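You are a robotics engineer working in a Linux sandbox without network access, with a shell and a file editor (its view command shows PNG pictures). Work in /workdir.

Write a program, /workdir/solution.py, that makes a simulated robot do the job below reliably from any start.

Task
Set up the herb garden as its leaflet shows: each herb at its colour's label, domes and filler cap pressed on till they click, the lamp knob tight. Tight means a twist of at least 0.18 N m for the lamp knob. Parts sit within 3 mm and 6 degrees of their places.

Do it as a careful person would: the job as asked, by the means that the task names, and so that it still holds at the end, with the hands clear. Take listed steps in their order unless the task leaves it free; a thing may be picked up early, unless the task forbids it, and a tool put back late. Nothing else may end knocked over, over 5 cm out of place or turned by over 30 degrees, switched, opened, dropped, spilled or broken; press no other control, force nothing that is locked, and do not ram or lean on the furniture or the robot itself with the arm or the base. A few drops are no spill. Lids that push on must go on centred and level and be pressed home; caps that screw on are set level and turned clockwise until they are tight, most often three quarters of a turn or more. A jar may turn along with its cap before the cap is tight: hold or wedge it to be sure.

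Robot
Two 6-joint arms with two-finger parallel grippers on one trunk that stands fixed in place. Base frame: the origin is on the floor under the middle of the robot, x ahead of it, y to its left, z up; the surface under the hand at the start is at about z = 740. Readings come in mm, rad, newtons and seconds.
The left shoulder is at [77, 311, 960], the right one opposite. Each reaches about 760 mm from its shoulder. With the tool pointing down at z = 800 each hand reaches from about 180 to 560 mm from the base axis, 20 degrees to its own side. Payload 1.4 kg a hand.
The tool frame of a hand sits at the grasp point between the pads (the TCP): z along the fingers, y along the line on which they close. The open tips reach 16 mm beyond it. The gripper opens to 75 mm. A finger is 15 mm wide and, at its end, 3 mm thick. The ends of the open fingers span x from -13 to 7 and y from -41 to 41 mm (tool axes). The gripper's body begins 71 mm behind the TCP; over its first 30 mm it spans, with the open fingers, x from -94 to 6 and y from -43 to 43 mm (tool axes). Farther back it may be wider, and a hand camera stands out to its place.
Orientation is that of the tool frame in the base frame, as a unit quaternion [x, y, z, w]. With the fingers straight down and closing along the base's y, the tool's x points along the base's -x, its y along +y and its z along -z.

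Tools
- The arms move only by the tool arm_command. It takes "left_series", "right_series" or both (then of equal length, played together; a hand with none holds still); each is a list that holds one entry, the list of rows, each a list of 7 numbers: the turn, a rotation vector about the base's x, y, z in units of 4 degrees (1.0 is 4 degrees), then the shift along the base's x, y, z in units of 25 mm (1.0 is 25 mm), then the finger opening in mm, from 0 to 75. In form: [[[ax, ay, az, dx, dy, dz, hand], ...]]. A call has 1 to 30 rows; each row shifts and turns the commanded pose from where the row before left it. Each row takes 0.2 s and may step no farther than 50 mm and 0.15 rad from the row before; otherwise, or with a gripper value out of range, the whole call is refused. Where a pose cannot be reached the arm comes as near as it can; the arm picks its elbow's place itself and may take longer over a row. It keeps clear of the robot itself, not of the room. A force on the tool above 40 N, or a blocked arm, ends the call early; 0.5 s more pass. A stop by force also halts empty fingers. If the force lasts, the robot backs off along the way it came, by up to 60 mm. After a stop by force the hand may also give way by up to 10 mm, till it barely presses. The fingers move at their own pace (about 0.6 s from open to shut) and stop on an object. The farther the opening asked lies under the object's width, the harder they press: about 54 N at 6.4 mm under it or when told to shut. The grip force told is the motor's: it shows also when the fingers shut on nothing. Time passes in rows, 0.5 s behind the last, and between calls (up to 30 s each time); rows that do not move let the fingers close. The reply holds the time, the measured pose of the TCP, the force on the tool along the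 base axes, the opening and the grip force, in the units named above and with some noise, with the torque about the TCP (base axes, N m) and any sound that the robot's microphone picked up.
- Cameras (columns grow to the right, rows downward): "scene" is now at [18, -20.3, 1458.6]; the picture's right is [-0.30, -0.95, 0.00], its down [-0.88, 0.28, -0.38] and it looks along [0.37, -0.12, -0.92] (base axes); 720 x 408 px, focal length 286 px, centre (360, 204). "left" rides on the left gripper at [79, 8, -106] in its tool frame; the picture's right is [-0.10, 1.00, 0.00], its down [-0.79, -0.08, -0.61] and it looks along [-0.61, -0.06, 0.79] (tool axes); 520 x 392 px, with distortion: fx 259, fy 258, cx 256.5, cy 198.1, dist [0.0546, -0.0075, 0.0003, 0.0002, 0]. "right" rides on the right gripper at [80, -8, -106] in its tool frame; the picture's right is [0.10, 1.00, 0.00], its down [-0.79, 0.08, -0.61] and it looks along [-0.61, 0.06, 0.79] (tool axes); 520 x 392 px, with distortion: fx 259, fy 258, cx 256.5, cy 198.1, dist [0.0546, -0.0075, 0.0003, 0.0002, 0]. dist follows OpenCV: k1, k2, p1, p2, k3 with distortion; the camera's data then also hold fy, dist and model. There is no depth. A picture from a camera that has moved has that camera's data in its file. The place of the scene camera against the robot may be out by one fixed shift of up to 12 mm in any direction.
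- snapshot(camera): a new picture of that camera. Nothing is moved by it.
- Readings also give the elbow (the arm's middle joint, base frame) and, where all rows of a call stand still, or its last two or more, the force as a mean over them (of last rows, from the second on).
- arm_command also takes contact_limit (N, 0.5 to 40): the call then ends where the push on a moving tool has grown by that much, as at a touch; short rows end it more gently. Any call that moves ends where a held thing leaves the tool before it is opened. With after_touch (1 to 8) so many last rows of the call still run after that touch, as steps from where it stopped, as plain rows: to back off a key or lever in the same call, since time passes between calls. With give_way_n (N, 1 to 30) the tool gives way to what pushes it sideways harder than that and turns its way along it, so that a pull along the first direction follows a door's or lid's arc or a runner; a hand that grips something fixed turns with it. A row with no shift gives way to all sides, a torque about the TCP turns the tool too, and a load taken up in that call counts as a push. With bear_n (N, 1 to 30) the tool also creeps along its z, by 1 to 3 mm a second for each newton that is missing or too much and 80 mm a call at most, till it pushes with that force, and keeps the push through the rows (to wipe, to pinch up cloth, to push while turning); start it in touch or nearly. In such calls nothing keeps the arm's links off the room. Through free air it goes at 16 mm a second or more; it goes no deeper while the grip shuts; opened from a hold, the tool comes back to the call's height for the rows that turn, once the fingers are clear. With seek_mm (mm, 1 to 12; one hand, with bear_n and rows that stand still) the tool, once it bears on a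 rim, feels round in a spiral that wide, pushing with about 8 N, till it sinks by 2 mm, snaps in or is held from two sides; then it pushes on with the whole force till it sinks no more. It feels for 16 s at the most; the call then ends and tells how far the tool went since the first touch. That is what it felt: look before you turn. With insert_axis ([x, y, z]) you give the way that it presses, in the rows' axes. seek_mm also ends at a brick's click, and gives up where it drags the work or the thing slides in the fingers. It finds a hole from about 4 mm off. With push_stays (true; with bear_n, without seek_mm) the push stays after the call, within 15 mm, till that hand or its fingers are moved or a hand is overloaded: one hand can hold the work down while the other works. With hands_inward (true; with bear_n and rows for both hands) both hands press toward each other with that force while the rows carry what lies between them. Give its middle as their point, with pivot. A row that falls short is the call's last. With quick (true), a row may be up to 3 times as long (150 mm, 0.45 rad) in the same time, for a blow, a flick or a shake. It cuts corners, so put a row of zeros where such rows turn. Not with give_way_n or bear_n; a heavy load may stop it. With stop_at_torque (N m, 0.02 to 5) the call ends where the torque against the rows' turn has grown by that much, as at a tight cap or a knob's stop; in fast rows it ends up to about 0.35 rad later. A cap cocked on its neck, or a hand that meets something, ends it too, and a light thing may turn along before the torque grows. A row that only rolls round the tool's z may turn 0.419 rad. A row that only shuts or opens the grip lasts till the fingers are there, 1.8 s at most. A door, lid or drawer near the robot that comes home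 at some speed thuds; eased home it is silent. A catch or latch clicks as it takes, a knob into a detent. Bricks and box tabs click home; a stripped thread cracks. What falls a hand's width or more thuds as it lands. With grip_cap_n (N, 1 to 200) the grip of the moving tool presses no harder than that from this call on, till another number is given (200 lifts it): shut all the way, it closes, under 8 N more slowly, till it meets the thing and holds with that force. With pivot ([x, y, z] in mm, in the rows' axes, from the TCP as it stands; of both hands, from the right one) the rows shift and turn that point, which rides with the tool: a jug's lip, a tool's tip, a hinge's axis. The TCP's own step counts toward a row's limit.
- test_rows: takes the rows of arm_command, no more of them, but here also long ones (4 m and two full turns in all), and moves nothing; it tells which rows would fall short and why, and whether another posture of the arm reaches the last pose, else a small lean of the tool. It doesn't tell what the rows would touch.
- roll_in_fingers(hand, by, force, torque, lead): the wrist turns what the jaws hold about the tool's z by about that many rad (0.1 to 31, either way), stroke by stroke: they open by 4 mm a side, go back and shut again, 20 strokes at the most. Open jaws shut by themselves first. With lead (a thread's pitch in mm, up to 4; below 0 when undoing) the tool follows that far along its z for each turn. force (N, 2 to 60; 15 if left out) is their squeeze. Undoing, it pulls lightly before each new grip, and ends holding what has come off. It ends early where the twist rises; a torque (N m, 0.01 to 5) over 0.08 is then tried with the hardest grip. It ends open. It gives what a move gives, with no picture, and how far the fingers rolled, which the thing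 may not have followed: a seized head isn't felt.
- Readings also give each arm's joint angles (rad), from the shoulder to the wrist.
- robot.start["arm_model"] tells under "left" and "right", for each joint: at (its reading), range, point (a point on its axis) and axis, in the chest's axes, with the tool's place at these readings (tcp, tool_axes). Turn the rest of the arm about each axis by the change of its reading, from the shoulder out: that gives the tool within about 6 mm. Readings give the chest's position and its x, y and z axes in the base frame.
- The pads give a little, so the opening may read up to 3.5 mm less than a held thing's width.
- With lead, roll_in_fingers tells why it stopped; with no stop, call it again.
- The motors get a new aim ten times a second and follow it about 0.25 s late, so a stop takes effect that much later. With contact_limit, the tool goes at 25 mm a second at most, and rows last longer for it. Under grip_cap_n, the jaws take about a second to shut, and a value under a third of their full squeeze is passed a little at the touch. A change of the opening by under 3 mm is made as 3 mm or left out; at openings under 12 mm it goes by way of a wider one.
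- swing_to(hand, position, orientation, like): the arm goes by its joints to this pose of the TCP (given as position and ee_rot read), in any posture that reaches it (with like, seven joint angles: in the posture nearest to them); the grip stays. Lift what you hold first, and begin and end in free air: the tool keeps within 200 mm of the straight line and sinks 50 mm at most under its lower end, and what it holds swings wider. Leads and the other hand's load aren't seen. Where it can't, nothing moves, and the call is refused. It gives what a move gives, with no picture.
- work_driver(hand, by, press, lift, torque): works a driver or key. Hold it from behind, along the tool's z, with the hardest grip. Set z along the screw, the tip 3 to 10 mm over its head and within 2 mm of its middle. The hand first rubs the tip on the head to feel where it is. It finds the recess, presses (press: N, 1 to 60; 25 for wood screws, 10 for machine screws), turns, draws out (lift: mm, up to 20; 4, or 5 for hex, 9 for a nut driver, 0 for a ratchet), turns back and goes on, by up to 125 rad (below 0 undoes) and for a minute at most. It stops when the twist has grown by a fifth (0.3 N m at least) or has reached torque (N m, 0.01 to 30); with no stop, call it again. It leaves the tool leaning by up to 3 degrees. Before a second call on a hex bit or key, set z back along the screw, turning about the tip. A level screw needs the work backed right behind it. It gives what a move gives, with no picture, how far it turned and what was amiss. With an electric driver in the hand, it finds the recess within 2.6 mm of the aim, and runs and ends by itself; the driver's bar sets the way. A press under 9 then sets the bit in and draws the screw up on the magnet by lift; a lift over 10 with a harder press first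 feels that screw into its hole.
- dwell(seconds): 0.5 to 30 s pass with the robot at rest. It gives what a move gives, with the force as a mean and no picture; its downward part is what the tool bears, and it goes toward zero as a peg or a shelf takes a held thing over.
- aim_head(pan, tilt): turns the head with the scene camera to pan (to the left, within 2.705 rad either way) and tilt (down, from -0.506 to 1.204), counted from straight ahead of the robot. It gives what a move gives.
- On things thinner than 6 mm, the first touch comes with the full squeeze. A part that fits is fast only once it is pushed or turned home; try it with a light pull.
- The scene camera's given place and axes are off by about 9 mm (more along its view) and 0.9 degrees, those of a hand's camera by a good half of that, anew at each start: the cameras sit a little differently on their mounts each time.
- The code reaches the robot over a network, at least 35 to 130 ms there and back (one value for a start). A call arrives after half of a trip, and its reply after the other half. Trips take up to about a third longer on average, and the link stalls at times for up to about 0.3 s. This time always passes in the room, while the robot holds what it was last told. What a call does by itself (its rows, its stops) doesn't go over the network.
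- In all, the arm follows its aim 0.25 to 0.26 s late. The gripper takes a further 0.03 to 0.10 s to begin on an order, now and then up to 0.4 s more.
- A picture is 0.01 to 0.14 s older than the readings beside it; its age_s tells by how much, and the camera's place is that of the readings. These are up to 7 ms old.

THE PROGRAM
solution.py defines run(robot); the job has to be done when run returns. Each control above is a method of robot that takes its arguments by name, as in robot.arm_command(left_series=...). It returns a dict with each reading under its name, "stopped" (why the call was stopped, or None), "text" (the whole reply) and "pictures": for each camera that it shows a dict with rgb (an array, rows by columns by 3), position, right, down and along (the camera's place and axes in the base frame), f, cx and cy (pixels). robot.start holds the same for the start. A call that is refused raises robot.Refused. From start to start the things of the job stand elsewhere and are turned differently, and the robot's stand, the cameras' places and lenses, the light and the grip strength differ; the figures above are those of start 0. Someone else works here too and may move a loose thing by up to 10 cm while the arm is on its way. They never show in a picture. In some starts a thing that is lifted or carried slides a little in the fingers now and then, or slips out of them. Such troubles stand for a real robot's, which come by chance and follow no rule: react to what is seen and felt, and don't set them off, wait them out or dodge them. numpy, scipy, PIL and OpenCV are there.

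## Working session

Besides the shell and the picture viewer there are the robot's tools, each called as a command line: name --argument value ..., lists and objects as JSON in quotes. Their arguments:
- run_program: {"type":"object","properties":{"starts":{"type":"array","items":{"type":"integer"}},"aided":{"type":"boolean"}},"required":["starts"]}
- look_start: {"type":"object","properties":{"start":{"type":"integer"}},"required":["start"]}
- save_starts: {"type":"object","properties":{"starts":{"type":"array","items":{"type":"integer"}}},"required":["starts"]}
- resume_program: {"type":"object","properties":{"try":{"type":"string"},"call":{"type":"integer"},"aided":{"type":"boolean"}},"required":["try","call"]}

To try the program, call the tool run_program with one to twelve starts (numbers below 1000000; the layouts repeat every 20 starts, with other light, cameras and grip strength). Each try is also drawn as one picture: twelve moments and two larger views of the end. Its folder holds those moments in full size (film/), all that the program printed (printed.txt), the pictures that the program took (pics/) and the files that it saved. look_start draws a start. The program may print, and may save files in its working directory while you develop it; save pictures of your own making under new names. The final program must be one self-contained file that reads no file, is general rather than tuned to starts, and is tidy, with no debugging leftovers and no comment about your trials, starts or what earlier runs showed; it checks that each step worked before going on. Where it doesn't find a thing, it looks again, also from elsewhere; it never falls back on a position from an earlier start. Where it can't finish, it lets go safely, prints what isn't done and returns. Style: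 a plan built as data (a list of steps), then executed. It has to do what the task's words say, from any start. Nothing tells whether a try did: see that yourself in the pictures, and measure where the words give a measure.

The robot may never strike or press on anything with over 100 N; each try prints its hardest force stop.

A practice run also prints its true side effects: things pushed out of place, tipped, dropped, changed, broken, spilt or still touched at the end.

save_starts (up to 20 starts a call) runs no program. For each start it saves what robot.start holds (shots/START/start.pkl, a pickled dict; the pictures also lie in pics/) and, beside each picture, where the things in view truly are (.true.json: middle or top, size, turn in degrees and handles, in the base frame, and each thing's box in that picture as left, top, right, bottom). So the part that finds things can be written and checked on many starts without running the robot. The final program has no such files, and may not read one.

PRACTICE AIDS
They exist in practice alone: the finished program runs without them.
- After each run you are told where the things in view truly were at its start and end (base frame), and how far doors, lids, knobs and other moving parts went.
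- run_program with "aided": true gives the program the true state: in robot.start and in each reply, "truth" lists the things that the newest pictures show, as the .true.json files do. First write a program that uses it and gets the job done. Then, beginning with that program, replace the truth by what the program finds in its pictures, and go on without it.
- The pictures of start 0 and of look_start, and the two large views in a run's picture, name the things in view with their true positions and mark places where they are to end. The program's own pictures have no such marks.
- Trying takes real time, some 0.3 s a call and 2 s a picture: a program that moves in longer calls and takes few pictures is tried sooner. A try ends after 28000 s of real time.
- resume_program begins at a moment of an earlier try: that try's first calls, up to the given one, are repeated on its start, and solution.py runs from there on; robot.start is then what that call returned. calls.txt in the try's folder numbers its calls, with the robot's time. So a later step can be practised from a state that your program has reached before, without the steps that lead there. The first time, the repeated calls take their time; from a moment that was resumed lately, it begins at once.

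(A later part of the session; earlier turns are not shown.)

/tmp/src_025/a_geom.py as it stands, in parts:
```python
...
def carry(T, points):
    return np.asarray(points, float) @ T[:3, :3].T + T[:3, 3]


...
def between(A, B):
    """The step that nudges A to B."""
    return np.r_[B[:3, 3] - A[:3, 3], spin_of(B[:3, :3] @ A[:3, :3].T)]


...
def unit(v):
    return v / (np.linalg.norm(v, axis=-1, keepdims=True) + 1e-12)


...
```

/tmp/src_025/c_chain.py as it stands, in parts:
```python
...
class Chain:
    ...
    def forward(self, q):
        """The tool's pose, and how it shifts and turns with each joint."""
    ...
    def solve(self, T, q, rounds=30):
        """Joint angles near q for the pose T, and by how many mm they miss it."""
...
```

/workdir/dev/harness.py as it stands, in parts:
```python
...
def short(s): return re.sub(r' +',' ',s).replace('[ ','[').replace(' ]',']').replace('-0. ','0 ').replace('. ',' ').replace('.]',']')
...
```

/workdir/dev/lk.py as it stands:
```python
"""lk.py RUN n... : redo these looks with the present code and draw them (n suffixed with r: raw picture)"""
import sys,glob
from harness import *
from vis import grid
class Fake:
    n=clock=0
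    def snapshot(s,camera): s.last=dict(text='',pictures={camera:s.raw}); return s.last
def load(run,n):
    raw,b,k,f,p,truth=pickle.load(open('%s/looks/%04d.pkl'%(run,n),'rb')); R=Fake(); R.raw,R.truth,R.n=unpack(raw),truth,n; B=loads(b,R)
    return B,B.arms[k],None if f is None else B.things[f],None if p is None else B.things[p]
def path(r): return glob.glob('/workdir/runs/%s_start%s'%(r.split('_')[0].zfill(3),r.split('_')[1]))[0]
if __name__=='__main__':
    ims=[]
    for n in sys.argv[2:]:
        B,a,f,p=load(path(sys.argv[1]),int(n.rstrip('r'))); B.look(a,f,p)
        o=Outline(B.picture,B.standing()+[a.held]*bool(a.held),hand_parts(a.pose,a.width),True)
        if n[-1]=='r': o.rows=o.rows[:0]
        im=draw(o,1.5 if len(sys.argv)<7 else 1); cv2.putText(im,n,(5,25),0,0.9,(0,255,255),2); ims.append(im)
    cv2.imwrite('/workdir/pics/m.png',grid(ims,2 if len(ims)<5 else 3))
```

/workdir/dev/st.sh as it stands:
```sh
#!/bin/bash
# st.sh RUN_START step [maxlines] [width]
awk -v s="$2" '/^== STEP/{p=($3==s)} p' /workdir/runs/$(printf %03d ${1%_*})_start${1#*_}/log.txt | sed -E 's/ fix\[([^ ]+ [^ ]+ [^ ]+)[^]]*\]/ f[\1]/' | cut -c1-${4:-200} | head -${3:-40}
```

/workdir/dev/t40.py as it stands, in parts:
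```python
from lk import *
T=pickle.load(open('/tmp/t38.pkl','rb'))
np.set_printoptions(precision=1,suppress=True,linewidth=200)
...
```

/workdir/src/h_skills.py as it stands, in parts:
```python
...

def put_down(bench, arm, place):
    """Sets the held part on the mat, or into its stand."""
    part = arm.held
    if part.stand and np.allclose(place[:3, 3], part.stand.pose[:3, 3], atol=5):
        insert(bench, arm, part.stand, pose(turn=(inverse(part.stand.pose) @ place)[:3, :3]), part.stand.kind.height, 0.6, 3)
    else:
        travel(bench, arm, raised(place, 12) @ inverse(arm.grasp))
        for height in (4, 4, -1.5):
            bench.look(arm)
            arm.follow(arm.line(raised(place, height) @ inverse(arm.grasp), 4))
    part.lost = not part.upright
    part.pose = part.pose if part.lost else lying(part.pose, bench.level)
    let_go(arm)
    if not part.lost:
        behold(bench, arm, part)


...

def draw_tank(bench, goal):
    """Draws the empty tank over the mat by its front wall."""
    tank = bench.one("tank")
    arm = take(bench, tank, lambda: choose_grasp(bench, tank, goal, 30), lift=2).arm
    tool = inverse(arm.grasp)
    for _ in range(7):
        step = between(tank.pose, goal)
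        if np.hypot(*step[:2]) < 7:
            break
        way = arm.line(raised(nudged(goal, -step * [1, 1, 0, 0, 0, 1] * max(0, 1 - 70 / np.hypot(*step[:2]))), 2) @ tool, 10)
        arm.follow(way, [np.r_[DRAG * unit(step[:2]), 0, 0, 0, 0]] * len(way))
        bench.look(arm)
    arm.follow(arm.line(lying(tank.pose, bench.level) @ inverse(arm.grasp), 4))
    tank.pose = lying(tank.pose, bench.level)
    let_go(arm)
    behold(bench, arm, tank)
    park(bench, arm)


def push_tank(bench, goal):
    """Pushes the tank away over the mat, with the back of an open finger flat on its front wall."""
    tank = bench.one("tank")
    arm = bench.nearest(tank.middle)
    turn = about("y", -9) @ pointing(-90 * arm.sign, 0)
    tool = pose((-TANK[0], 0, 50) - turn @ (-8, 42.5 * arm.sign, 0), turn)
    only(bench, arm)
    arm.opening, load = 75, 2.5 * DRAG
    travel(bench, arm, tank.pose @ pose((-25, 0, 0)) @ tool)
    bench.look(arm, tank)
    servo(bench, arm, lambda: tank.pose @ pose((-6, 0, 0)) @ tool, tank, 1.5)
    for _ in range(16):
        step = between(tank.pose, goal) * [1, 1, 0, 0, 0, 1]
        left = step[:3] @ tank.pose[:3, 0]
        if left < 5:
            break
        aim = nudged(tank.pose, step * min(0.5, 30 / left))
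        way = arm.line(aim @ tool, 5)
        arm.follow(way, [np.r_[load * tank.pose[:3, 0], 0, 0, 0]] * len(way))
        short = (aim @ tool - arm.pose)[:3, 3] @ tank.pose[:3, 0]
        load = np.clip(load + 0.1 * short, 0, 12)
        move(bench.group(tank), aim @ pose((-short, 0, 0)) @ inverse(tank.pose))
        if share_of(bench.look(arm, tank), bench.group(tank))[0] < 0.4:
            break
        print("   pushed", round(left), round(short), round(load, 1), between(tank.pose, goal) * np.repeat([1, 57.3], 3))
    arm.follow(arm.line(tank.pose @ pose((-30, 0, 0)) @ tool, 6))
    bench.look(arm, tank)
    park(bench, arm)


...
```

```bash
cd /workdir/dev; cat > t41.py <<'E'
from lk import *
T=pickle.load(open('/tmp/t38.pkl','rb'))
np.set_printoptions(precision=1,suppress=True,linewidth=200)
W=np.array([1,1,1,100,100,100.])
def data(s,side):
    out,stops=T[s]; first=min([n for n,l in stops if side in l]+[1e9])
    R=[]
    for e in out:
        if e['side']==side and e['n']<first and e['fn'] in('take','fit_in','press','glance','put_down','insert'):
            I,J=e['ideal'].forward(e['q']); d=between(I,e['aim'])
            if np.linalg.norm(d[:3])<18: R.append((e,J,d))
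    return R
def feats(e,J,which):
    F=[J*e['way']]
    if 'm' in which: F.append(J)
    if 'c' in which: F.append(np.eye(6,3)*500)
    if 'r' in which: F.append(np.eye(6)[:,3:])
    if 'g' in which: F.append((J@(J[2]/STIFFNESS/1000))[:,None])
    if 'G' in which: F.append(J*(J[2]/500))
    return np.hstack(F)
for which in('','m','c','cr','mc','mg','mG','mcg','mcG'):
    res=[]
    for s in T:
        for side in('left','right'):
            R=data(s,side)
            A=np.vstack([feats(e,J,which)*W[:,None] for e,J,d in R]); b=np.concatenate([d*W for e,J,d in R]); w=np.ones(len(b))
            for _ in range(5):
                x=np.linalg.solve(A.T@(A*w[:,None])+1/0.02**2*np.eye(A.shape[1]),A.T@(w*b)); r=(b-A@x).reshape(-1,6); w=np.repeat(1/(1+(r**2).sum(1)/9),6)
            res.append(np.linalg.norm(r[:,:3],axis=1))
            if which=='mc' : print(s,side[0],len(R),'half',1000*x[:6],'mean',1000*x[6:12],'c',500*x[12:15])
    res=np.concatenate(res); print(which,np.percentile(res,[50,75,90]))
E
python t41.py; ./st.sh 25_5 20 12 200
```

```text
 [2.5 3.8 5.5]
m [1.8 2.7 4.2]
c [1.8 2.7 4.3]
cr [1.8 2.7 4.3]
0 l 129 half [ 5.1 14.6  3.3  2.3  3.3  2.9] mean [-1.  -7.  -3.9  6.   1.7  0.4] c [-0.   0.5 -2.7]
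0 r 75 half [ 4.8 14.8  4.9  3.3  4.9  3.4] mean [-0.4 -3.6 -2.6  2.  -1.2  0.6] c [ 0.3 -1.5  0.7]
2 l 118 half [ 4.1 14.3  5.6  3.7  3.9  3.8] mean [-1.2 -1.9 -0.5 -1.8 -0.2 -2.8] c [-0.8 -0.9  0.6]
2 r 79 half [ 4.9 14.7  5.8  4.2  4.2  3. ] mean [ 0.4 -7.2 -0.5  1.4  1.   0.1] c [ 0.5  0.  -2. ]
4 l 116 half [ 4.7 14.3  5.   3.9  3.5  3.9] mean [-1.7 -2.4 -2.4  0.1  1.3 -0.6] c [-1.  -0.5  0.6]
4 r 91 half [ 4.9 13.6  5.8  3.5  3.8  3.2] mean [-0.3 -1.9 -1.  -1.7 -1.7 -2.8] c [ 0.2 -0.2  0.5]
5 l 159 half [ 4.3 13.1  4.5  2.9  2.9  3.4] mean [-1.  -2.6 -0.4 -2.1  1.5 -0.7] c [-0.3 -0.2  0.4]
5 r 95 half [ 4.8 13.1  5.2  4.2  4.   2.9] mean [-2.1 -3.5 -1.2 -3.   1.7 -1.1] c [-1.5  0.5 -0.8]
6 l 115 half [ 4.9 14.6  6.6  3.6  4.1  3.6] mean [ 1.1  0.9 -2.1 -4.3  0.7  1.6] c [ 0.5 -0.1  1.4]
6 r 78 half [ 5.1 13.9  5.7  6.   3.1  4.8] mean [ 0.4 -2.  -1.6 -2.1  1.6  0.2] c [ 0.1  0.  -0.7]
7 l 113 half [ 5.4 14.9  6.6  3.8  3.5  4. ] mean [-1.8  3.2 -9.6  2.5  1.3 -2.9] c [-0.5 -0.5  1.8]
7 r 75 half [ 4.2 12.9  6.5  3.1  3.   5.2] mean [ 0.9 -0.9 -5.9  2.2  0.6  1.3] c [ 0.7 -0.6 -0.7]
8 l 122 half [ 4.7 14.9  5.5  3.   4.   4. ] mean [-1.8 -2.4 -4.5  2.9 -0.9 -2.1] c [ 0.1  0.4 -0.1]
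8 r 69 half [ 4.8 14.5  7.   5.   2.7  4.1] mean [ 3.  -0.6  2.4 -7.   1.5  2.9] c [ 0.9 -0.6  1.4]
9 l 120 half [ 5.2 14.2  7.1  3.9  4.5  2.6] mean [-2.1 -2.2 -1.  -0.7 -0.7 -1.9] c [-0.5 -0.5  0.3]
9 r 100 half [ 4.5 14.7  6.9  5.   3.6  3. ] mean [-0.5 -3.7 -0.2 -2.8 -0.5 -0.8] c [-0.  -0.6  0.9]
10 l 115 half [ 4.9 14.8  5.5  3.1  5.2  3.4] mean [-1.1 -2.5 -2.6  0.4 -1.  -0.4] c [-0.9  0.1  0.5]
10 r 80 half [ 4.7 14.5  5.8  3.4  3.1  3. ] mean [-1.3 -4.4 -4.6  3.5 -0.4 -1.8] c [-0.9  0.7 -0.4]
11 l 31 half [ 5.2 14.1  4.8  3.2  4.1  3.2] mean [ -4.7   3.3 -11.4   3.8  -1.1  -3.1] c [-3.  -1.1  0.7]
11 r 44 half [ 4.7 16.3  6.9 -2.   4.2  3.5] mean [  3.9  -2.3  -0.4 -17.4   6.9   4.6] c [ 0.5 -0.8  3.1]
12 l 111 half [ 4.7 14.   4.9  3.2  4.7  3.8] mean [ 1.4 -3.5 -0.8 -0.3  1.5  0.1] c [ 1.2  0.1 -0.9]
12 r 76 half [ 4.3 14.8  6.   3.9  3.1  5. ] mean [-1.9 -4.2 -5.2  4.   0.1 -1.2] c [-2.   0.7 -0.8]
13 l 132 half [ 4.9 14.2  5.3  4.   3.6  4.8] mean [-0.1 -5.9  4.5 -4.3  0.8  1.9] c [ 0.9 -0.2 -1.1]
13 r 81 half [ 5.4 13.7  6.7  4.8  3.3  4.3] mean [ 1.4  0.   0.  -5.   0.9  3. ] c [-0.3 -0.8  0. ]
mc [1.7 2.7 4.2]
mg [1.8 2.7 4.2]
mG [1.7 2.7 4.1]
mcg [1.7 2.7 4.2]
mcG [1.7 2.7 4.1]
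== STEP 20 call 695 mast into its socket
700 1057s take l tcp[566 123 879] y0 t30 f[-0.4 -0.4 1.2] w39.7 0.87 | mast 0.85/211 d[0 0.2 0.1] E:mas[0.4 -0.2 -0]
704 1061s take l tcp[610 123 866] y0 t30 f[-1.1 -1.1 -1.2] w39.7 0.86 | mast 0.82/235 d[-0.1 0.2 -0.1] E:mas[0.1 0 -0]
706 1063s take l tcp[610 123 865] y0 t30 f[-0.1 0.1 0.2] w23.5 0.86 | mast 0.80/194 d[0 0 -0.1] E:mas[0.1 -0.1 -0]
709 1070s insert l tcp[477 -39 944] y1 t29 f[-0.5 -0.2 0.3] w23.5 0.92 | tank 0.91/98 d[-0.4 -0.3 0.1] | mast 0.70/221 rel[82.5 -0.6 79] E:mas[-0.2 -1 1]
712 1072s insert l tcp[476 -37 922] y1 t29 f[-0.4 -0.4 -0.2] w23.5 0.87 | tank 0.69/131 d[-0.3 -0.4 0.6] | mast 0.75/217 rel[81.8 1 56.5] E:mas[-0.1 0 0.5]
715 1075s insert l tcp[479 -37 923] y2 t29 f[-0.5 -0.1 -1.4] w23.5 0.86 | tank 0.70/141 d[0 -0.3 0] | mast 0.78/216 rel[84.4 0.9 57.9] E:mas[-0.4 0 0.9]
718 1077s insert l tcp[480 -38 932] y2 t30 f[0.9 0.4 0.8] w23.5 0.88 | tank 0.77/130 d[0.1 -0.4 0] | mast 0.82/216 rel[86.7 0.2 66.6] E:mas[-0.1 -0.8 0.6]
P mast into its socket: the left hand does not get to the tank
720 1082s insert l tcp[610 121 893] y0 t29 f[-0.8 0 -0.5] w23.5 0.91 | stand 0.87/83 d[0.4 -0.3 -0.2] | mast 0.81/217 rel[221.7 153.5 27.6] E:mas[1 0.1 -0.4]
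723 1084s insert l tcp[610 123 885] y0 t29 f[-0.2 -0.5 -0.3] w23.5 0.88 | stand 0.84/89 d[-0.3 0.5 0.1] | mast 0.80/221 rel[221.9 155.9 19.1] E:mas[0.8 0.1 -0.9]
726 1086s insert l tcp[610 124 886] y0 t29 f[-0.1 -0.1 -0.1] w23.5 0.91 | stand 0.88/83 d[-0.1 0 0] | mast 0.83/216 rel[222.3 157.4 20.3] E:mas[-0.3 0.6 -0.8]
```

```bash
cd /workdir/dev; cat > t42.py <<'E'
from lk import *
T=pickle.load(open('/tmp/t38.pkl','rb'))
np.set_printoptions(precision=1,suppress=True,linewidth=200)
H=np.array([4.8,14.4,5.5,3.8,4,3.6])/1000
rows=[]
for s in T:
    out,stops=T[s]
    for e in out:
        first=min([n for n,l in stops if e['side'] in l]+[1e9])
        if e['n']<first:
            qa,m=e['ideal'].solve(e['aim'],e['q']); I,J=e['ideal'].forward(e['q'])
            d=between(I,e['aim'])-J@(H*e['way'])
            sh=e['ideal'].points[1]; wrist=carry(I,(0,0,-150)); u=unit(wrist-sh)
            rows.append((e['q'][2],1000*(qa-e['q'])[2],d[:3]@u,e['way'][2],s,e['n'],e['side']=='left',np.linalg.norm(d[:3])))
rows=np.array(rows)
for lo,hi in zip([0,.5,.6,.7,.8,.9,1,1.2,1.5,2],[.5,.6,.7,.8,.9,1,1.2,1.5,2,3]):
    for w in(-1,1):
        r=rows[(rows[:,0]>=lo)&(rows[:,0]<hi)&(rows[:,3]==w)&(rows[:,7]<14)]
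        if len(r): print(lo,hi,w,len(r),'elbow',np.percentile(r[:,1],[10,50,90]),'radial',np.percentile(r[:,2],[10,50,90]))
E
python t42.py; for s in 0 2 4 5 6 7 8 9 10 12 13; do echo $s $(./st.sh 25_$s 22 100 200 | grep -c insert) $(./st.sh 25_$s 22 100 200 | grep insert | head -1 | cut -c1-60); done
```

```text
0 0.5 -1 9 elbow [-37.7   1.5  39.8] radial [-1.2  0.8  2.7]
0.5 0.6 -1 19 elbow [-40.4  14.5  40.4] radial [-1.  -0.5  2.1]
0.5 0.6 1 1 elbow [27.5 27.5 27.5] radial [1.1 1.1 1.1]
0.6 0.7 -1 106 elbow [-29.7  -8.9  15.6] radial [-1.1  0.7  2.6]
0.6 0.7 1 31 elbow [-7.3 14.7 33.6] radial [-0.8  1.1  2.7]
0.7 0.8 -1 275 elbow [-34.3  -9.9  10.7] radial [-1.   0.9  2.6]
0.7 0.8 1 171 elbow [-10.3   3.6  24.8] radial [-0.8  0.8  2.9]
0.8 0.9 -1 198 elbow [-28.5  -8.3  10. ] radial [-0.7  1.   2.9]
0.8 0.9 1 173 elbow [-8.6  7.2 23.8] radial [-0.9  1.   2.9]
0.9 1 -1 76 elbow [-24.8 -11.4   3. ] radial [-0.3  1.3  3.2]
0.9 1 1 123 elbow [-6.9  6.8 23. ] radial [-0.8  1.3  3.2]
1 1.2 -1 91 elbow [-20.9  -6.6   3.2] radial [-0.5  0.8  2.5]
1 1.2 1 143 elbow [-4.6  6.9 16.9] radial [-0.7  0.8  2.3]
1.2 1.5 -1 224 elbow [-16.1  -7.9   1.3] radial [-0.7  1.   2.6]
1.2 1.5 1 323 elbow [-4.4  5.3 13.8] radial [-0.6  0.8  2.3]
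1.5 2 -1 191 elbow [-13.9  -7.3  -0.1] radial [-0.3  1.2  4.3]
1.5 2 1 291 elbow [-2.5  4.4 13. ] radial [-0.6  1.3  4.7]
2 3 -1 29 elbow [-11.5  -5.6   0.6] radial [-0.6  0.4  2.9]
2 3 1 125 elbow [-1.8  3.7 11.6] radial [-0.7  0.8  2.2]
0 14 629 934s insert l tcp[477 -35 973] y-15 t30 f[-0.2 -0.2 -1.2
2 5 638 939s insert l tcp[477 -33 981] y-30 t28 f[0.5 0.2 -0.5]
4 6 656 958s insert l tcp[478 -32 977] y-15 t40 f[0.2 -0.4 -0.1]
5 7 806 1199s insert l tcp[480 -32 977] y-15 t27 f[0.4 1.4 -0.4]
6 4 613 942s insert l tcp[474 -29 975] y-30 t28 f[0.3 0.2 0] w24
7 24 701 989s insert l tcp[469 -27 970] y-30 t27 f[0.2 0.1 -1.2]
8 4 609 916s insert l tcp[477 -34 979] y-15 t27 f[0.8 0.1 -0.7]
9 13 693 1023s insert l tcp[481 -32 979] y-15 t31 f[0.2 -0.1 -1]
10 6 623 914s insert l tcp[476 -30 974] y-15 t27 f[0.4 -0.1 -1.2]
12 6 602 894s insert l tcp[472 -32 984] y-15 t31 f[-0.1 -0.7 -1.2
13 9 665 989s insert l tcp[480 -35 973] y-30 t27 f[0.5 0 0] w25.0
```

```bash
cd /workdir/dev; cat > t43.py <<'E'
from lk import *
T=pickle.load(open('/tmp/t38.pkl','rb'))
np.set_printoptions(precision=1,suppress=True,linewidth=200)
H=np.array([4.8,14.4,5.5,3.8,4,3.6])/1000
out,stops=T[int(sys.argv[1])]
for e in out:
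    if e['side'][0]==sys.argv[2] and int(sys.argv[3])<=e['n']<=int(sys.argv[4]):
        I,J=e['ideal'].forward(e['q']); qa,m=e['ideal'].solve(e['aim'],e['q'])
        print(e['n'],e['fn'][:5],I[:3,3].round(),'q3 %.2f'%e['q'][2],short(str((between(e['told'],e['aim'])-J@(H*e['way']))*D)),short(str((1000*(qa-e['q']-H*e['way'])).round())),short(str(e['F'])))
E
python t43.py 7 l 560 790
```

```text
586 take [565. 124. 879.] q3 1.18 [3.8 1.1 2.7 0.2 -0.3 0.1] [-2 10 -27 14 3 -5] [-1.9 1.3 -0.9]
588 take [613. 123. 867.] q3 0.78 [1.5 -0.2 2.9 0.3 0.2 -0.3] [-3 19 -48 34 1 -7] [-5.3 1.8 -1.2]
590 take [614. 123. 866.] q3 0.76 [0.2 -0.6 4.4 0.1 0 0] [-3 7 -30 26 1 0] [2.1 -1.3 1.3]
593 inser [471. -32. 941.] q3 0.83 [3.3 -0.7 7.4 -0.1 -0.8 0.6] [1 9 -45 26 10 6] [-1.6 2.6 -1.1]
596 inser [472. -32. 923.] q3 0.94 [2.5 -0.4 2.7 -0.2 -0.6 0.3] [-1 0 -10 1 3 1] [2.7 -1.9 0.5]
599 inser [472. -33. 923.] q3 0.95 [0.6 1.1 3.6 0.3 -0.1 0.2] [0 2 -22 20 4 0] [5 -3.2 -0.6]
602 inser [472. -33. 924.] q3 0.93 [1.7 -0.3 4.9 -0.2 -0.4 0.1] [1 0 -17 10 1 -2] [-4.2 5.2 -2.5]
604 inser [472. -34. 916.] q3 0.98 [1.5 -0.1 2.6 0 -0.1 0.1] [-1 5 -22 15 1 -2] [2.1 -0.8 -0.5]
606 inser [473. -35. 880.] q3 1.11 [0.3 0 -2 -0.1 0.3 0.4] [0 7 -7 5 -3 7] [1 0 5.2]
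608 inser [474. -34. 879.] q3 1.12 [-8.7 3.5 -16 1.6 2.8 -0.1] [0 30 -6 34 -12 5] [1.5 -1.6 6.5]
610 inser [473. -34. 878.] q3 1.11 [-15.4 9.6 -27.1 3 4.9 -0.2] [-1 42 11 48 -19 2] [-4.8 3.6 4.5]
612 inser [472. -34. 877.] q3 1.12 [-25.9 16.6 -42.3 5.2 7.7 -0.3] [0 67 16 78 -24 4] [-1 0.7 10.6]
614 inser [473. -34. 878.] q3 1.10 [-35.9 23.3 -57.1 6.7 10.3 -0.7] [0 85 44 85 -36 0] [-0.6 0.5 14.6]
616 inser [472. -33. 875.] q3 1.13 [-49.1 31.5 -77.6 9.3 14.2 -0.9] [0 121 48 126 -49 -1] [0.6 -0.8 17.4]
618 inser [470. -34. 871.] q3 1.10 [-66.2 47.7 -93.3 11.7 18.3 -0.5] [-1 146 84 145 -67 1] [-2.7 2.6 24.6]
622 fit_i [473. -35. 898.] q3 1.04 [1.7 -0.8 4.9 -0.1 -0.1 -0] [0 5 -32 23 -1 -2] [-2.1 2.6 -2]
689 take [581. 193. 801.] q3 1.22 [2.1 -0.5 2.6 0.6 0.4 -0.2] [4 15 -40 36 7 -4] [-0.5 0.8 0.1]
693 take [573. 195. 767.] q3 1.24 [4.9 -2 0.8 0.3 -0.3 -0.4] [1 17 -35 16 2 -6] [-7.1 0.7 1.7]
696 take [579. 193. 770.] q3 1.24 [2.1 -1.1 2.3 0.6 0.3 -0.4] [1 12 -36 31 7 -8] [1.6 -0.9 -1.7]
698 take [579. 193. 770.] q3 1.24 [2.2 -0.8 2.1 0.6 0.3 -0.4] [1 12 -36 31 7 -8] [0.8 -0.1 -0.5]
701 inser [468. -31. 974.] q3 0.76 [3.2 0.3 2.9 0.6 -0.3 -0.1] [-2 30 -68 41 6 -10] [7.1 -5.8 2.5]
704 inser [470. -31. 952.] q3 0.79 [1.3 -0.6 1.5 0.9 0.1 -0.3] [-2 38 -76 52 6 -8] [-3.8 1.4 -0.9]
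707 inser [471. -31. 952.] q3 0.80 [0.7 0.9 0.3 1.1 0.4 -0.3] [-3 35 -70 53 6 -9] [-3.3 2.6 -1]
710 inser [470. -31. 951.] q3 0.80 [0.7 1.1 -0.1 1.2 0.4 -0.2] [-3 35 -69 51 7 -8] [-2.1 2.2 -0.2]
712 inser [473. -32. 951.] q3 0.86 [-2.5 2.9 -12.5 2.2 2.1 -0.2] [-3 49 -52 55 4 -6] [0.2 -0.8 5.8]
716 inser [474. -31. 950.] q3 0.68 [1.6 -0.1 1.2 0.8 0.2 -0.3] [-1 45 -92 59 5 -9] [-3.7 2.1 -0.8]
719 inser [473. -31. 945.] q3 0.79 [1.3 1.6 7.1 0.9 0.1 -0.1] [0 34 -95 72 6 -8] [-3.8 2.5 -2.2]
722 inser [473. -31. 946.] q3 0.78 [0.5 1.8 10.8 0.4 -0.4 -0.1] [1 12 -67 53 5 -5] [6.3 -2.9 -2.6]
725 put_d [627. 263. 783.] q3 0.84 [3.7 -0.1 2 0.4 0.3 0.1] [0 36 -80 53 7 0] [-5.6 0.6 1]
727 put_d [631. 264. 771.] q3 0.84 [2.7 -0.8 1.6 0.6 0.3 -0.1] [0 26 -60 42 10 -2] [-4.9 0.5 1]
729 put_d [631. 264. 770.] q3 0.84 [-0.4 0.8 0.8 0.5 1.1 0] [2 27 -64 58 8 -2] [3.9 0.3 1.7]
733 put_d [626. 264. 790.] q3 0.86 [4.1 0.8 4.6 0.4 0.2 -0.1] [1 30 -80 55 4 -6] [-0.1 1.2 -1.8]
735 take [627. 263. 796.] q3 0.82 [2.1 1 -1.3 0.5 0.9 -0.3] [1 46 -91 63 5 -8] [-5 0.3 0.8]
740 take [628. 263. 767.] q3 0.86 [1.3 1 0.8 0.5 1 -0.3] [1 34 -76 60 5 -8] [1.5 0.1 2.7]
743 take [627. 263. 767.] q3 0.84 [1.9 1.4 1 0.6 0.5 -0] [0 29 -63 45 9 -4] [-1.3 0 0.9]
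746 take [627. 264. 767.] q3 0.84 [0.5 -0.4 -1.6 0.6 0.9 -0.2] [-1 34 -67 50 7 -4] [2.1 -1 2.1]
748 take [628. 265. 767.] q3 0.84 [0.5 -1 -1.4 0.4 0.9 -0.3] [1 33 -63 48 5 -4] [-4.3 -0.2 2.1]
751 inser [463. -29. 965.] q3 0.60 [3.4 0.9 2 0.5 0 -0.1] [-3 47 -102 57 4 -7] [-3.6 3.2 -2]
754 inser [466. -30. 948.] q3 0.74 [0.6 0.4 -0.8 0.9 0.4 -0.3] [-2 33 -58 41 5 -7] [-6.6 4.7 -1.5]
757 inser [466. -30. 948.] q3 0.74 [1.2 0.6 -0.6 1 0.4 -0.2] [-3 38 -70 48 6 -7] [-4.4 3.1 -0.8]
760 inser [466. -30. 948.] q3 0.74 [1.2 0.5 -0.6 1 0.4 -0.4] [-3 38 -69 47 5 -9] [-3.6 2.8 -0.7]
762 inser [467. -31. 947.] q3 0.79 [1.2 0.1 -7.2 1.2 0.7 -0.4] [-3 35 -41 28 4 -9] [2.8 -3.3 2.1]
766 inser [468. -32. 942.] q3 0.74 [0.6 0.8 5.3 0.8 0.4 -0.4] [-4 38 -93 69 4 -10] [-3.8 3 -1.8]
769 inser [470. -31. 942.] q3 0.74 [-0.5 0.5 6.1 0.6 0.2 -0.5] [-1 26 -72 58 2 -9] [-3.9 2.4 -2.9]
772 inser [469. -31. 941.] q3 0.75 [0.4 0.7 7 0.8 0.3 -0.4] [-2 34 -94 72 3 -10] [-1.2 1.3 -1.3]
775 put_d [ 320. -191.  775.] q3 0.83 [3.8 -0.5 2.3 0.4 0.1 -0.2] [-4 21 -51 36 -2 -9] [-2.1 5 0.8]
777 put_d [ 321. -191.  770.] q3 0.87 [2.4 -1.2 -5.4 0.5 0.1 -0.2] [-5 32 -47 23 -2 -7] [-0.4 -0.8 4.6]
779 put_d [ 322. -193.  771.] q3 0.88 [3 -3 -2.7 0.2 -0.3 -0.3] [-3 29 -50 19 3 -7] [-1.9 2 2.2]
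783 put_d [ 321. -190.  793.] q3 0.88 [1.5 -1.3 3.3 0.8 -0.1 -0.5] [-3 25 -67 51 3 -9] [0.3 -0.9 -1.7]
```

```bash
cd /workdir/dev; cat > t44.py <<'E'
from lk import *
T=pickle.load(open('/tmp/t38.pkl','rb'))
np.set_printoptions(precision=2,suppress=True,linewidth=200)
H0=np.array([4.8,14.4,5.5,3.8,4,3.6])/1000
SEQ=[]
for s in T:
    out,stops=T[s]
    for side in('left','right'):
        first=min([n for n,l in stops if side in l]+[1e9]); R=[]; prev=None
        for e in out:
            if e['side']==side and e['n']<first:
                I,J=e['ideal'].forward(e['q']); d=between(I,e['aim'])
                contact=e['fn']=='insert' and prev is not None and e['n']-prev['n']==2 or e['fn'] in('draw_tank','push_tank','screw') or e['n']-(prev or e)['n']==2 and e['w']<prev['w']-3
                if not contact and np.linalg.norm(d[:3])<20: R.append((e,I,J,d,prev and prev['lead']))
                prev=e
        SEQ.append(R)
def score(res): res=np.array(res); return np.percentile(res,[50,75,90,97])
print('present',score([np.linalg.norm((d-J@l[e['way'],range(6)])[:3]) for R in SEQ for e,I,J,d,l in R if l is not None]))
def kal(qc,qr,qh,r,rr,p0=3,ph=0.2,reach=0,rj=0):
    res=[]
    for R in SEQ:
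        x=np.r_[np.zeros(6),H0]; P=np.diag(np.r_[np.repeat([p0,p0/300],3),ph*H0]**2)
        for e,I,J,d,l in R:
            g=np.ones(6); g[1]=1+reach*(np.linalg.norm(I[:2,3]-e['ideal'].points[0,:2])/450-1)
            H=np.c_[np.eye(6),J*e['way']*g]; m=d-H@x; res.append(np.linalg.norm(m[:3]))
            N=np.diag(np.repeat([r,rr],3)**2)+(J*(rj*H0)**2)@J.T; S=H@P@H.T
            su=m@np.linalg.solve(S+N,m); K=P@H.T@np.linalg.inv(S+N*(1+su/6)); x=x+K@m; P=P-K@H@P+np.diag(np.r_[np.repeat([qc,qr],3),qh*H0]**2)
    return score(res)
for a in[(0,0,0,1,.004),(.1,.0003,0.01,1,.004),(.3,.001,0.01,1,.004),(.6,.002,0.01,1,.004),(.3,.001,0.05,1,.004),(.3,.001,0.1,1,.004)]: print(a,kal(*a))
for re in(.3,.6,1): print('reach',re,kal(.1,.0003,.02,1,.004,reach=re))
for rj in(.2,.4): print('rj',rj,kal(.1,.0003,.02,.5,.002,reach=.6,rj=rj),kal(.3,.001,.05,.5,.002,reach=.6,rj=rj))
E
python t44.py
```

```text
present [1.97 2.94 4.39 6.57]
(0, 0, 0, 1, 0.004) [2.04 3.07 4.47 6.34]
(0.1, 0.0003, 0.01, 1, 0.004) [1.91 2.93 4.43 6.32]
(0.3, 0.001, 0.01, 1, 0.004) [1.83 2.81 4.41 6.22]
(0.6, 0.002, 0.01, 1, 0.004) [1.83 2.8  4.42 6.01]
(0.3, 0.001, 0.05, 1, 0.004) [1.84 2.86 4.44 6.18]
(0.3, 0.001, 0.1, 1, 0.004) [1.92 2.98 4.58 6.57]
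reach 0.3 [1.86 2.84 4.42 6.49]
reach 0.6 [1.85 2.8  4.4  6.69]
reach 1 [1.9  2.85 4.45 6.85]
rj 0.2 [1.86 2.82 4.38 6.55] [1.81 2.78 4.38 6.45]
rj 0.4 [1.86 2.82 4.54 6.68] [1.81 2.78 4.54 6.55]
```

```bash
cd /workdir/dev; cat >> t44.py <<'E'
def simple(g,H=H0,cl=4):
    res=[]
    for R in SEQ:
        c=np.zeros(6)
        for e,I,J,d,l in R:
            m=d-c-J@(H*e['way']); res.append(np.linalg.norm(m[:3])); c+=g*np.clip(m,-cl*np.repeat([1,1/250],3),cl*np.repeat([1,1/250],3))
    return score(res)
for g in(.1,.2,.3,.4,.5,.7): print('simple',g,simple(g),simple(g,cl=2.5))
# joint 2 by reach and by size of last move
rows=[]
for R in SEQ:
    pq=None
    for e,I,J,d,l in R:
        dq=np.linalg.solve(J,d)
        if pq is not None and e['q'][2]>0.9: rows.append((np.linalg.norm(I[:2,3]-e['ideal'].points[0,:2]),e['way'][1],1000*(dq[1]+dq[2]/2),abs(e['q'][1]-pq[1]),e['fn']=='fit_in'))
        pq=e['q']
rows=np.array(rows)
for lo,hi in((0,380),(380,440),(440,500),(500,700)):
    for a,b in((0.003,0.03),(0.03,9)):
        r=rows[(rows[:,0]>=lo)&(rows[:,0]<hi)&(rows[:,3]>a)&(rows[:,3]<=b)]
        print(lo,hi,a,[(w,(r[:,1]==w).sum(),np.percentile(r[r[:,1]==w,2],[15,50,85]).round()) for w in(1,-1) if (r[:,1]==w).any()])
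E
python t44.py | tail -15
```

```text
rj 0.4 [1.86 2.82 4.54 6.68] [1.81 2.78 4.54 6.55]
simple 0.1 [1.83 2.7  4.3  6.48] [1.82 2.69 4.36 6.67]
simple 0.2 [1.79 2.75 4.23 5.94] [1.77 2.68 4.28 6.17]
simple 0.3 [1.8  2.75 4.18 5.82] [1.78 2.77 4.3  5.87]
simple 0.4 [1.81 2.8  4.27 5.66] [1.79 2.8  4.27 5.93]
simple 0.5 [1.81 2.87 4.27 5.73] [1.81 2.82 4.32 5.76]
simple 0.7 [1.88 2.91 4.26 5.95] [1.88 2.91 4.33 5.88]
0 380 0.003 [(1, np.int64(12), array([ 8., 11., 15.])), (-1, np.int64(18), array([-20., -16., -12.]))]
0 380 0.03 [(1, np.int64(110), array([ 4.,  9., 15.])), (-1, np.int64(66), array([-17., -12.,  -7.]))]
380 440 0.003 [(1, np.int64(64), array([-1.,  7., 11.])), (-1, np.int64(70), array([-25., -21., -16.]))]
380 440 0.03 [(1, np.int64(80), array([ 5., 11., 15.])), (-1, np.int64(88), array([-24., -18., -11.]))]
440 500 0.003 [(1, np.int64(51), array([ 4.,  8., 14.])), (-1, np.int64(91), array([-25., -21., -16.]))]
440 500 0.03 [(1, np.int64(135), array([ 6.,  9., 16.])), (-1, np.int64(30), array([-24., -22., -16.]))]
500 700 0.003 [(1, np.int64(17), array([ 5.,  9., 14.])), (-1, np.int64(26), array([-25., -19., -16.]))]
500 700 0.03 [(1, np.int64(34), array([ 7., 10., 13.])), (-1, np.int64(8), array([-24., -17., -10.]))]
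```

```bash
cd /workdir; dev/st.sh 25_5 12 45 210; dev/st.sh 25_5 18 60 190
```

```text
== STEP 12 call 303 herb at its label
305 454s take l tcp[413 116 840] y-15 t18 f[-0.4 -0.6 1.3] w42.3 0.90 | dill 0.91/126 d[0.1 0.2 -0] E:dil[-0.1 0.1 -0]
308 457s take l tcp[412 117 814] y-15 t18 f[0 0.5 0.4] w42.3 0.88 | dill 0.85/140 d[0 0 -0] E:dil[-0.2 0.2 -0]
310 460s take l tcp[413 117 813] y-15 t18 f[0 0.4 0.2] w24.4 0.87 | dill 0.83/103 d[0.2 -0.1 -0] E:dil[0.4 0.9 -0]
313 467s insert l tcp[431 -87 906] y-30 t17 f[-0.6 0.5 -0.2] w24.4 0.10 | tank 0.14/561 d[0.9 -1.9 0.7] | dill 0.64/128 rel[31.6 -48.6 93.3] E:dil[9.1 -8.3 13.3]
P herb at its label: the tank is not where it was
315 475s put_down l tcp[512 29 831] y-15 t18 f[0.6 -1.6 1.7] w24.4 0.83 | dill 0.66/128 rel[116.4 65.9 18.9] E:dil[1.4 0 -1.1]
317 478s put_down l tcp[514 29 816] y-15 t18 f[-0.3 0.6 -0.4] w24.4 0.80 | dill 0.76/125 rel[118.1 66.1 3.3] E:dil[1 0.2 -0.7]
319 479s put_down l tcp[515 28 815] y-15 t18 f[0.3 0.5 -0.8] w24.4 0.80 | dill 0.79/123 rel[119.1 64.9 2.8] E:dil[0.9 0.1 -1.2]
P  moved dill 0.33 [np.float64(0.63), np.float64(0.9), np.float64(0.9)] [-1 -1.2 0]
323 483s put_down l tcp[513 26 836] y-15 t19 f[-0.1 0 -0.5] w35.4 0.85 | dill 0.90/145 d[-1.1 -1.4 -0] E:dil[0.4 -0.6 0]
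326 495s glance r tcp[420 -43 898] y67 t0 f[0.5 -1.1 -2.2] w75.1 0.83
P  glance [418 -41.3 779.1] [1.08, 0.36, 0.35, 0.35, 0.35]
328 500s glance r tcp[420 -44 862] y7 t-0 f[0.8 -2 -1.7] w75.1 0.75
P  second 1.09 [402.7 -41.1 749.7] 1
331 513s take l tcp[516 26 840] y-15 t18 f[0.2 -0.5 0.5] w41.5 0.86 | dill 0.95/144 d[-0.2 0.5 0] E:dil[0.4 -0.3 0]
335 516s take l tcp[513 27 811] y-15 t18 f[-0.1 0.2 -0.4] w41.5 0.79 | dill 0.84/160 d[-0.1 0 0] E:dil[0.3 -0.3 0]
337 519s take l tcp[513 27 811] y-15 t18 f[0.3 -0.3 0.3] w24.6 0.80 | dill 0.73/121 d[0.1 -0.5 0] E:dil[0.5 -0.3 0]
340 526s insert l tcp[439 -87 911] y-45 t18 f[0.5 0.3 -0.2] w24.6 0.11 | tank 0.09/510 d[-1.4 -0.4 -0.7] | dill 0.70/126 rel[41.9 -51.4 100.5] E:dil[18.9 -17.4 23.5]
P herb at its label: the tank is not where it was
342 534s put_down l tcp[513 25 827] y-15 t17 f[-0.8 -2 1.6] w24.4 0.79 | dill 0.56/126 rel[118.3 62.4 16.1] E:dil[-1.6 -0.1 -0.9]
344 536s put_down l tcp[514 26 817] y-15 t18 f[-0.7 -0.1 -1.2] w24.4 0.77 | dill 0.62/126 rel[119.7 63.4 6.2] E:dil[-1.4 0 -0.8]
346 537s put_down l tcp[513 27 815] y-15 t18 f[0.2 -0.2 0.4] w24.4 0.77 | dill 0.64/126 rel[118.5 64.2 4] E:dil[-1.6 -0.1 -1]
P  moved dill 0.26 [0.6, np.float64(0.9), np.float64(0.89)] [3.4 -0.5 0]
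350 542s put_down l tcp[515 26 835] y-15 t18 f[0.4 0.5 -0.2] w35.4 0.80 | dill 0.88/146 d[3.3 -0.6 0] E:dil[-0.5 -1.1 0]
353 553s glance r tcp[416 -41 897] y66 t-0 f[-1 -1.2 -1] w75.1 0.86
P  glance [416.4 -40.9 779.1] [1.06, 0.36, 0.34, 0.32, 0.31]
355 558s glance r tcp[418 -45 861] y6 t0 f[0.2 -2.6 -0.9] w75.1 0.78
P  second 1.04 [401 -42.1 750.1] 1
358 571s take l tcp[520 23 842] y-15 t18 f[-0.1 -0.9 0.4] w41.5 0.83 | dill 0.95/143 d[-0.2 0.9 0] E:dil[-0.5 -0.5 0]
362 574s take l tcp[519 25 813] y-15 t18 f[-0.3 0.1 -0.4] w41.5 0.78 | dill 0.84/162 d[0.2 -0.3 0] E:dil[-0.3 -0.7 0]
P  moved dill 0.47 [np.float64(0.77), np.float64(0.84), np.float64(0.84)] [1.5 -0.2 -0]
364 577s take l tcp[520 25 812] y-15 t18 f[0.5 0.5 0.3] w24.4 0.78 | dill 0.82/117 d[1.6 0 -0] E:dil[1.2 -1 -0]
367 584s insert l tcp[433 -85 905] y-30 t18 f[-2 2.9 -2.8] w24.4 0.87 | tank 0.84/563 d[0.9 1.2 -0.2] | dill 0.84/125 rel[34.2 -47.8 93.3] E:dil[1.3 -1.1 -0.7]
370 586s insert l tcp[436 -89 889] y-30 t18 f[1 -0.4 1.2] w24.4 0.83 | tank 0.77/603 d[-1 0.9 0.2] | dill 0.78/125 rel[37.6 -53.6 77] E:dil[0.8 0.4 0]
373 589s insert l tcp[434 -88 890] y-30 t19 f[-0.3 -0.5 -0.3] w24.4 0.85 | tank 0.80/596 d[0 0.2 -0] | dill 0.80/125 rel[35.8 -53.8 77.7] E:dil[1 0.6 -0.3]
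376 591s insert l tcp[434 -88 887] y-30 t19 f[0.2 -0.8 1] w24.4 0.84 | tank 0.79/615 d[0 0.1 0] | dill 0.80/125 rel[36.5 -53 75.3] E:dil[0.7 0.4 0.3]
378 593s insert l tcp[433 -86 880] y-30 t18 f[0 -0.4 0] w24.4 0.83 | tank 0.79/671 d[0 -0.1 -0] | dill 0.82/125 rel[35.7 -51 68.3] E:dil[0.8 0.2 0.3]
380 597s insert l tcp[434 -87 841] y-30 t19 f[0.5 0.2 -0.3] w24.4 0.78 | tank 0.76/808 d[-0.3 -0.1 0.1] | dill 0.80/77 rel[36.8 -51.7 28.9] E:dil[0.7 0.6 -0.1]
384 601s fit_in l tcp[435 -87 869] y-30 t19 f[0.1 -0.2 -0.1] w35.4 0.81 | tank 0.78/721 d[0.2 -0.2 -0.1] | dill 0.89/106 rel[35.9 -51.7 28.2] E:dil[0.1 0.3 -0.8]
P  placed dill 0.89 106 [-0.1 0.3 -0.5 0 0.3 0.1]
== STEP 18 call 534 dome pressed on
538 836s take r tcp[362 -300 817] y-0 t9 f[1.5 0.6 1.6] w62.6 0.73 | dome 0.54/93 d[-0.1 0.2 0] E:dom[0.5 -0.8 -0.1]
541 839s take r tcp[361 -302 778] y-0 t9 f[-0.1 0.1 -0.5] w62.6 0.71 | dome 0.66/107 d[-1.2 -0.4 -0] E:dom[-0.7 -1.2 -0.1]
543 841s take r tcp[359 -302 778] y-0 t9 f[0.2 -0.4 0.1] w62.6 0.68 | dome 0.58/109 d[-0.2 0.1 0] E:dom[-1 -1.1 -0.1]
545 843s take r tcp[360 -302 779] y-0 t10 f[0.1 0 0.2] w45.8 0.73 | dome 0.78/83 d[0.7 0.1 0] E:dom[-1.3 -1.1 -0.1]
548 850s insert r tcp[374 -95 888] y15 t9 f[0 0.1 0.4] w45.8 0.77 | tank 0.71/1083 d[1.1 0.3 -0.6] | dome 0.00/2 rel[-26.9 -54 108.8] E:dom[-1.2 -1 0.7]
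551 854s insert r tcp[375 -93 855] y14 t10 f[-0.5 0.6 -0.2] w47.3 0.76 | tank 0.67/984 d[0 0.3 -0.2] | dome 0.00/0 rel[-25.7 -51.7 76.1] E:dom[-1.3 -0.4 1]
553 856s insert r tcp[378 -91 851] y14 t11 f[0.1 0.1 0.7] w47.3 0.73 | tank 0.65/1023 d[-0.1 0.3 -0] | dome 0.00/4 rel[-21.4 -50.1 71.9] E:dom[-1.4 -0.5 0.8]
557 860s insert r tcp[374 -93 853] y14 t9 f[-0.5 -0.1 -0.8] w47.3 0.76 | tank 0.68/977 d[0 0 -0] | dome 0.00/0 rel[-26.9 -52.2 73.6] E:dom[-1.4 -0.4 0.5]
560 863s insert r tcp[375 -92 855] y14 t10 f[0.2 0.1 0.3] w47.3 0.76 | tank 0.68/992 d[0 0.1 0] | dome 0.00/0 rel[-25 -51.4 76] E:dom[-1.7 -0.6 0.9]
562 865s insert r tcp[378 -91 849] y14 t10 f[0 0.3 0.5] w47.3 0.71 | tank 0.65/1027 d[0 0.1 -0] | dome 0.00/2 rel[-21.5 -50.6 69.6] E:dom[-1.5 0.4 0.5]
564 868s insert r tcp[378 -91 848] y14 t10 f[0.2 -0.1 -0.4] w47.3 0.72 | tank 0.65/1029 d[0 0.1 -0] | dome 0.23/4 rel[-21.7 -50.6 69] E:dom[-1.8 0.4 0.9]
568 873s fit_in r tcp[379 -91 872] y14 t10 f[-0.2 -0.5 -0.1] w58.3 0.77 | tank 0.69/983 d[0.1 -0.2 0.1] | dome 0.00/0 rel[-26.2 -51.8 65.8] E:dom[-5.8 -2 -2.3]
P  placed dome 0.0 0 [-0.2 0.2 0 0 0 -0.1]
573 882s press r tcp[382 -91 872] y14 t6 f[0.8 -0.2 -0.1] w0.0 0.77 | tank 0.69/987 d[-0.1 -0.4 0.2]
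P  pressed 4 [0 0 8.5] [1.3 1.4 3.4] False
P  pressed 8 [0.9 -0.4 12.4] [0.7 1.4 2.6] False
P  pressed 12 [-0.3 0.8 17] [0.5 1.1 2.4] False
P  pressed 16 [0.7 0.7 20.1] [1 1.2 2.3] False
P  pressed 20 [0.2 1 24.5] [0.5 0.4 1] False
P  pressed 24 [-0.7 -1 27.8] [-0.3 -0.1 0.3] False
587 898s press r tcp[380 -92 872] y14 t6 f[-0.5 0.1 -0.1] w0.0 0.77 | tank 0.69/981 d[0.1 -0.2 -0]
P  pressed 4 [1 0.1 9.1] [-1.1 0.2 3] False
P  pressed 8 [0.3 0.3 13.3] [-1 0.1 2.9] False
P  pressed 12 [-0.3 0.2 16.6] [-0.8 -0.6 2.2] False
P  pressed 16 [-2.2 -1.3 17.2] [-0.8 0.2 2.6] False
P  pressed 20 [1.2 0.5 24.2] [-0.6 0 1.8] False
P  pressed 24 [-2.3 -0.8 26.8] [-1.8 -0.7 0.6] False
P  pressed 28 [-0.2 0.1 29.6] [-3.5 -1.8 -3.3] False
P  pressed 32 [-1.2 -1.7 29.3] [-3.3 -2.1 -3.6] False
P  pressed 36 [-1.9 -1.8 35.4] [-3.3 -1.9 -4] False
601 916s take r tcp[375 -93 883] y15 t9 f[0.6 -0.1 0.8] w62.6 0.78
605 920s take r tcp[373 -94 842] y15 t9 f[-0.6 -0.1 -1.1] w62.6 0.76 | dome 0.00/0 d[0 0 0] E:dom[-3.4 -3 -2.3]
607 923s take r tcp[373 -94 843] y15 t9 f[0.1 0.3 0.9] w46.7 0.76 | dome 0.00/0 d[0 0 0] E:dom[3.6 1 -5.3]
610 930s put_down r tcp[377 -255 793] y-0 t9 f[0.9 -0.2 1.4] w46.7 0.80 | dome 0.13/83 rel[-26.6 -214.4 16.7] E:dom[4.1 -0.2 -5.4]
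612 932s put_down r tcp[377 -257 780] y-0 t8 f[0 -0.2 -0.3] w46.7 0.73 | dome 0.14/89 rel[-27 -217 3.4] E:dom[3.8 -0.7 -5.7]
614 933s put_down r tcp[380 -257 782] y-0 t9 f[-0.2 -0.5 0.1] w46.7 0.75 | dome 0.09/89 rel[-23.9 -217 5.6] E:dom[3.7 -0.6 -5.5]
618 938s put_down r tcp[377 -254 800] y0 t9 f[0.2 0.5 0.2] w57.7 0.74 | dome 0.53/101 d[-1.5 0.8 0] E:dom[1.6 -2 -0.1]
P dome pressed on: the dome does not click
620 941s take r tcp[376 -257 826] y-0 t10 f[-0.1 0 0.1] w62.6 0.76 | dome 0.62/89 d[-0.4 0.6 0] E:dom[1.1 -1.4 -0.1]
624 945s take r tcp[375 -256 777] y-0 t9 f[0 -0.9 0] w62.6 0.71 | dome 0.52/113 d[0 -0.9 -0] E:dom[1.1 -2.2 -0.1]
626 948s take r tcp[374 -256 775] y0 t9 f[-0.1 -0.2 -0.4] w44.4 0.71 | dome 0.58/79 d[-1.1 -0.3 0] E:dom[0 -1.8 -0.1]
629 954s insert r tcp[375 -94 882] y15 t8 f[-0.3 0.3 -0.4] w44.4 0.76 | tank 0.70/1106 d[0 -0.4 0] | dome 0.83/6 rel[-25.2 -52.3 107.3] E:dom[-0.4 0 0.2]
632 958s insert r tcp[373 -93 851] y15 t9 f[-0.3 0.2 0] w46.1 0.76 | tank 0.68/971 d[-0.2 0.4 -0.1] | dome 0.00/0 rel[-26.3 -52.1 75.9] E:dom[-0.9 -0.4 0.8]
634 960s insert r tcp[373 -93 842] y15 t9 f[-0.1 0.1 0.2] w46.1 0.75 | tank 0.65/978 d[0 0 0] | dome 0.00/0 rel[-26.6 -52 67.4] E:dom[-0.1 -0.5 0.3]
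636 962s insert r tcp[373 -93 842] y15 t9 f[-0.5 -0.1 -0.2] w46.1 0.76 | tank 0.66/972 d[0 0 -0] | dome 0.00/0 rel[-26.5 -52 67.4] E:dom[-1 -0.4 0.3]
640 967s fit_in r tcp[374 -93 866] y15 t9 f[0.3 0.8 0.6] w57.1 0.76 | tank 0.69/964 d[0 -0.2 0] | dome 0.00/0 rel[-26 -51.8 65.8] E:dom[0.5 -0.3 -1.3]
P  placed dome 0.0 0 [0 0.2 0 0 0 -0]
644 975s press r tcp[382 -91 872] y15 t6 f[0.1 -0.3 -0.4] w0.3 0.77 | tank 0.69/989 d[0.1 -0.1 0.2]
P  pressed 4 [-2.1 -1.8 8.4] [0.8 0.2 1.3] False
P  pressed 8 [-1.5 -1.1 10.8] [1.1 0.4 1.7] False
P  pressed 12 [-1 -0.7 15.4] [0.6 0.6 0.5] False
P  pressed 16 [-0.8 2 18.9] [1 -0.1 -0.5] False
  SOUND 650 heard: snap
P  pressed 20 [0.3 -0.2 22.4] [-0.2 -0.2 -1.4] True
```

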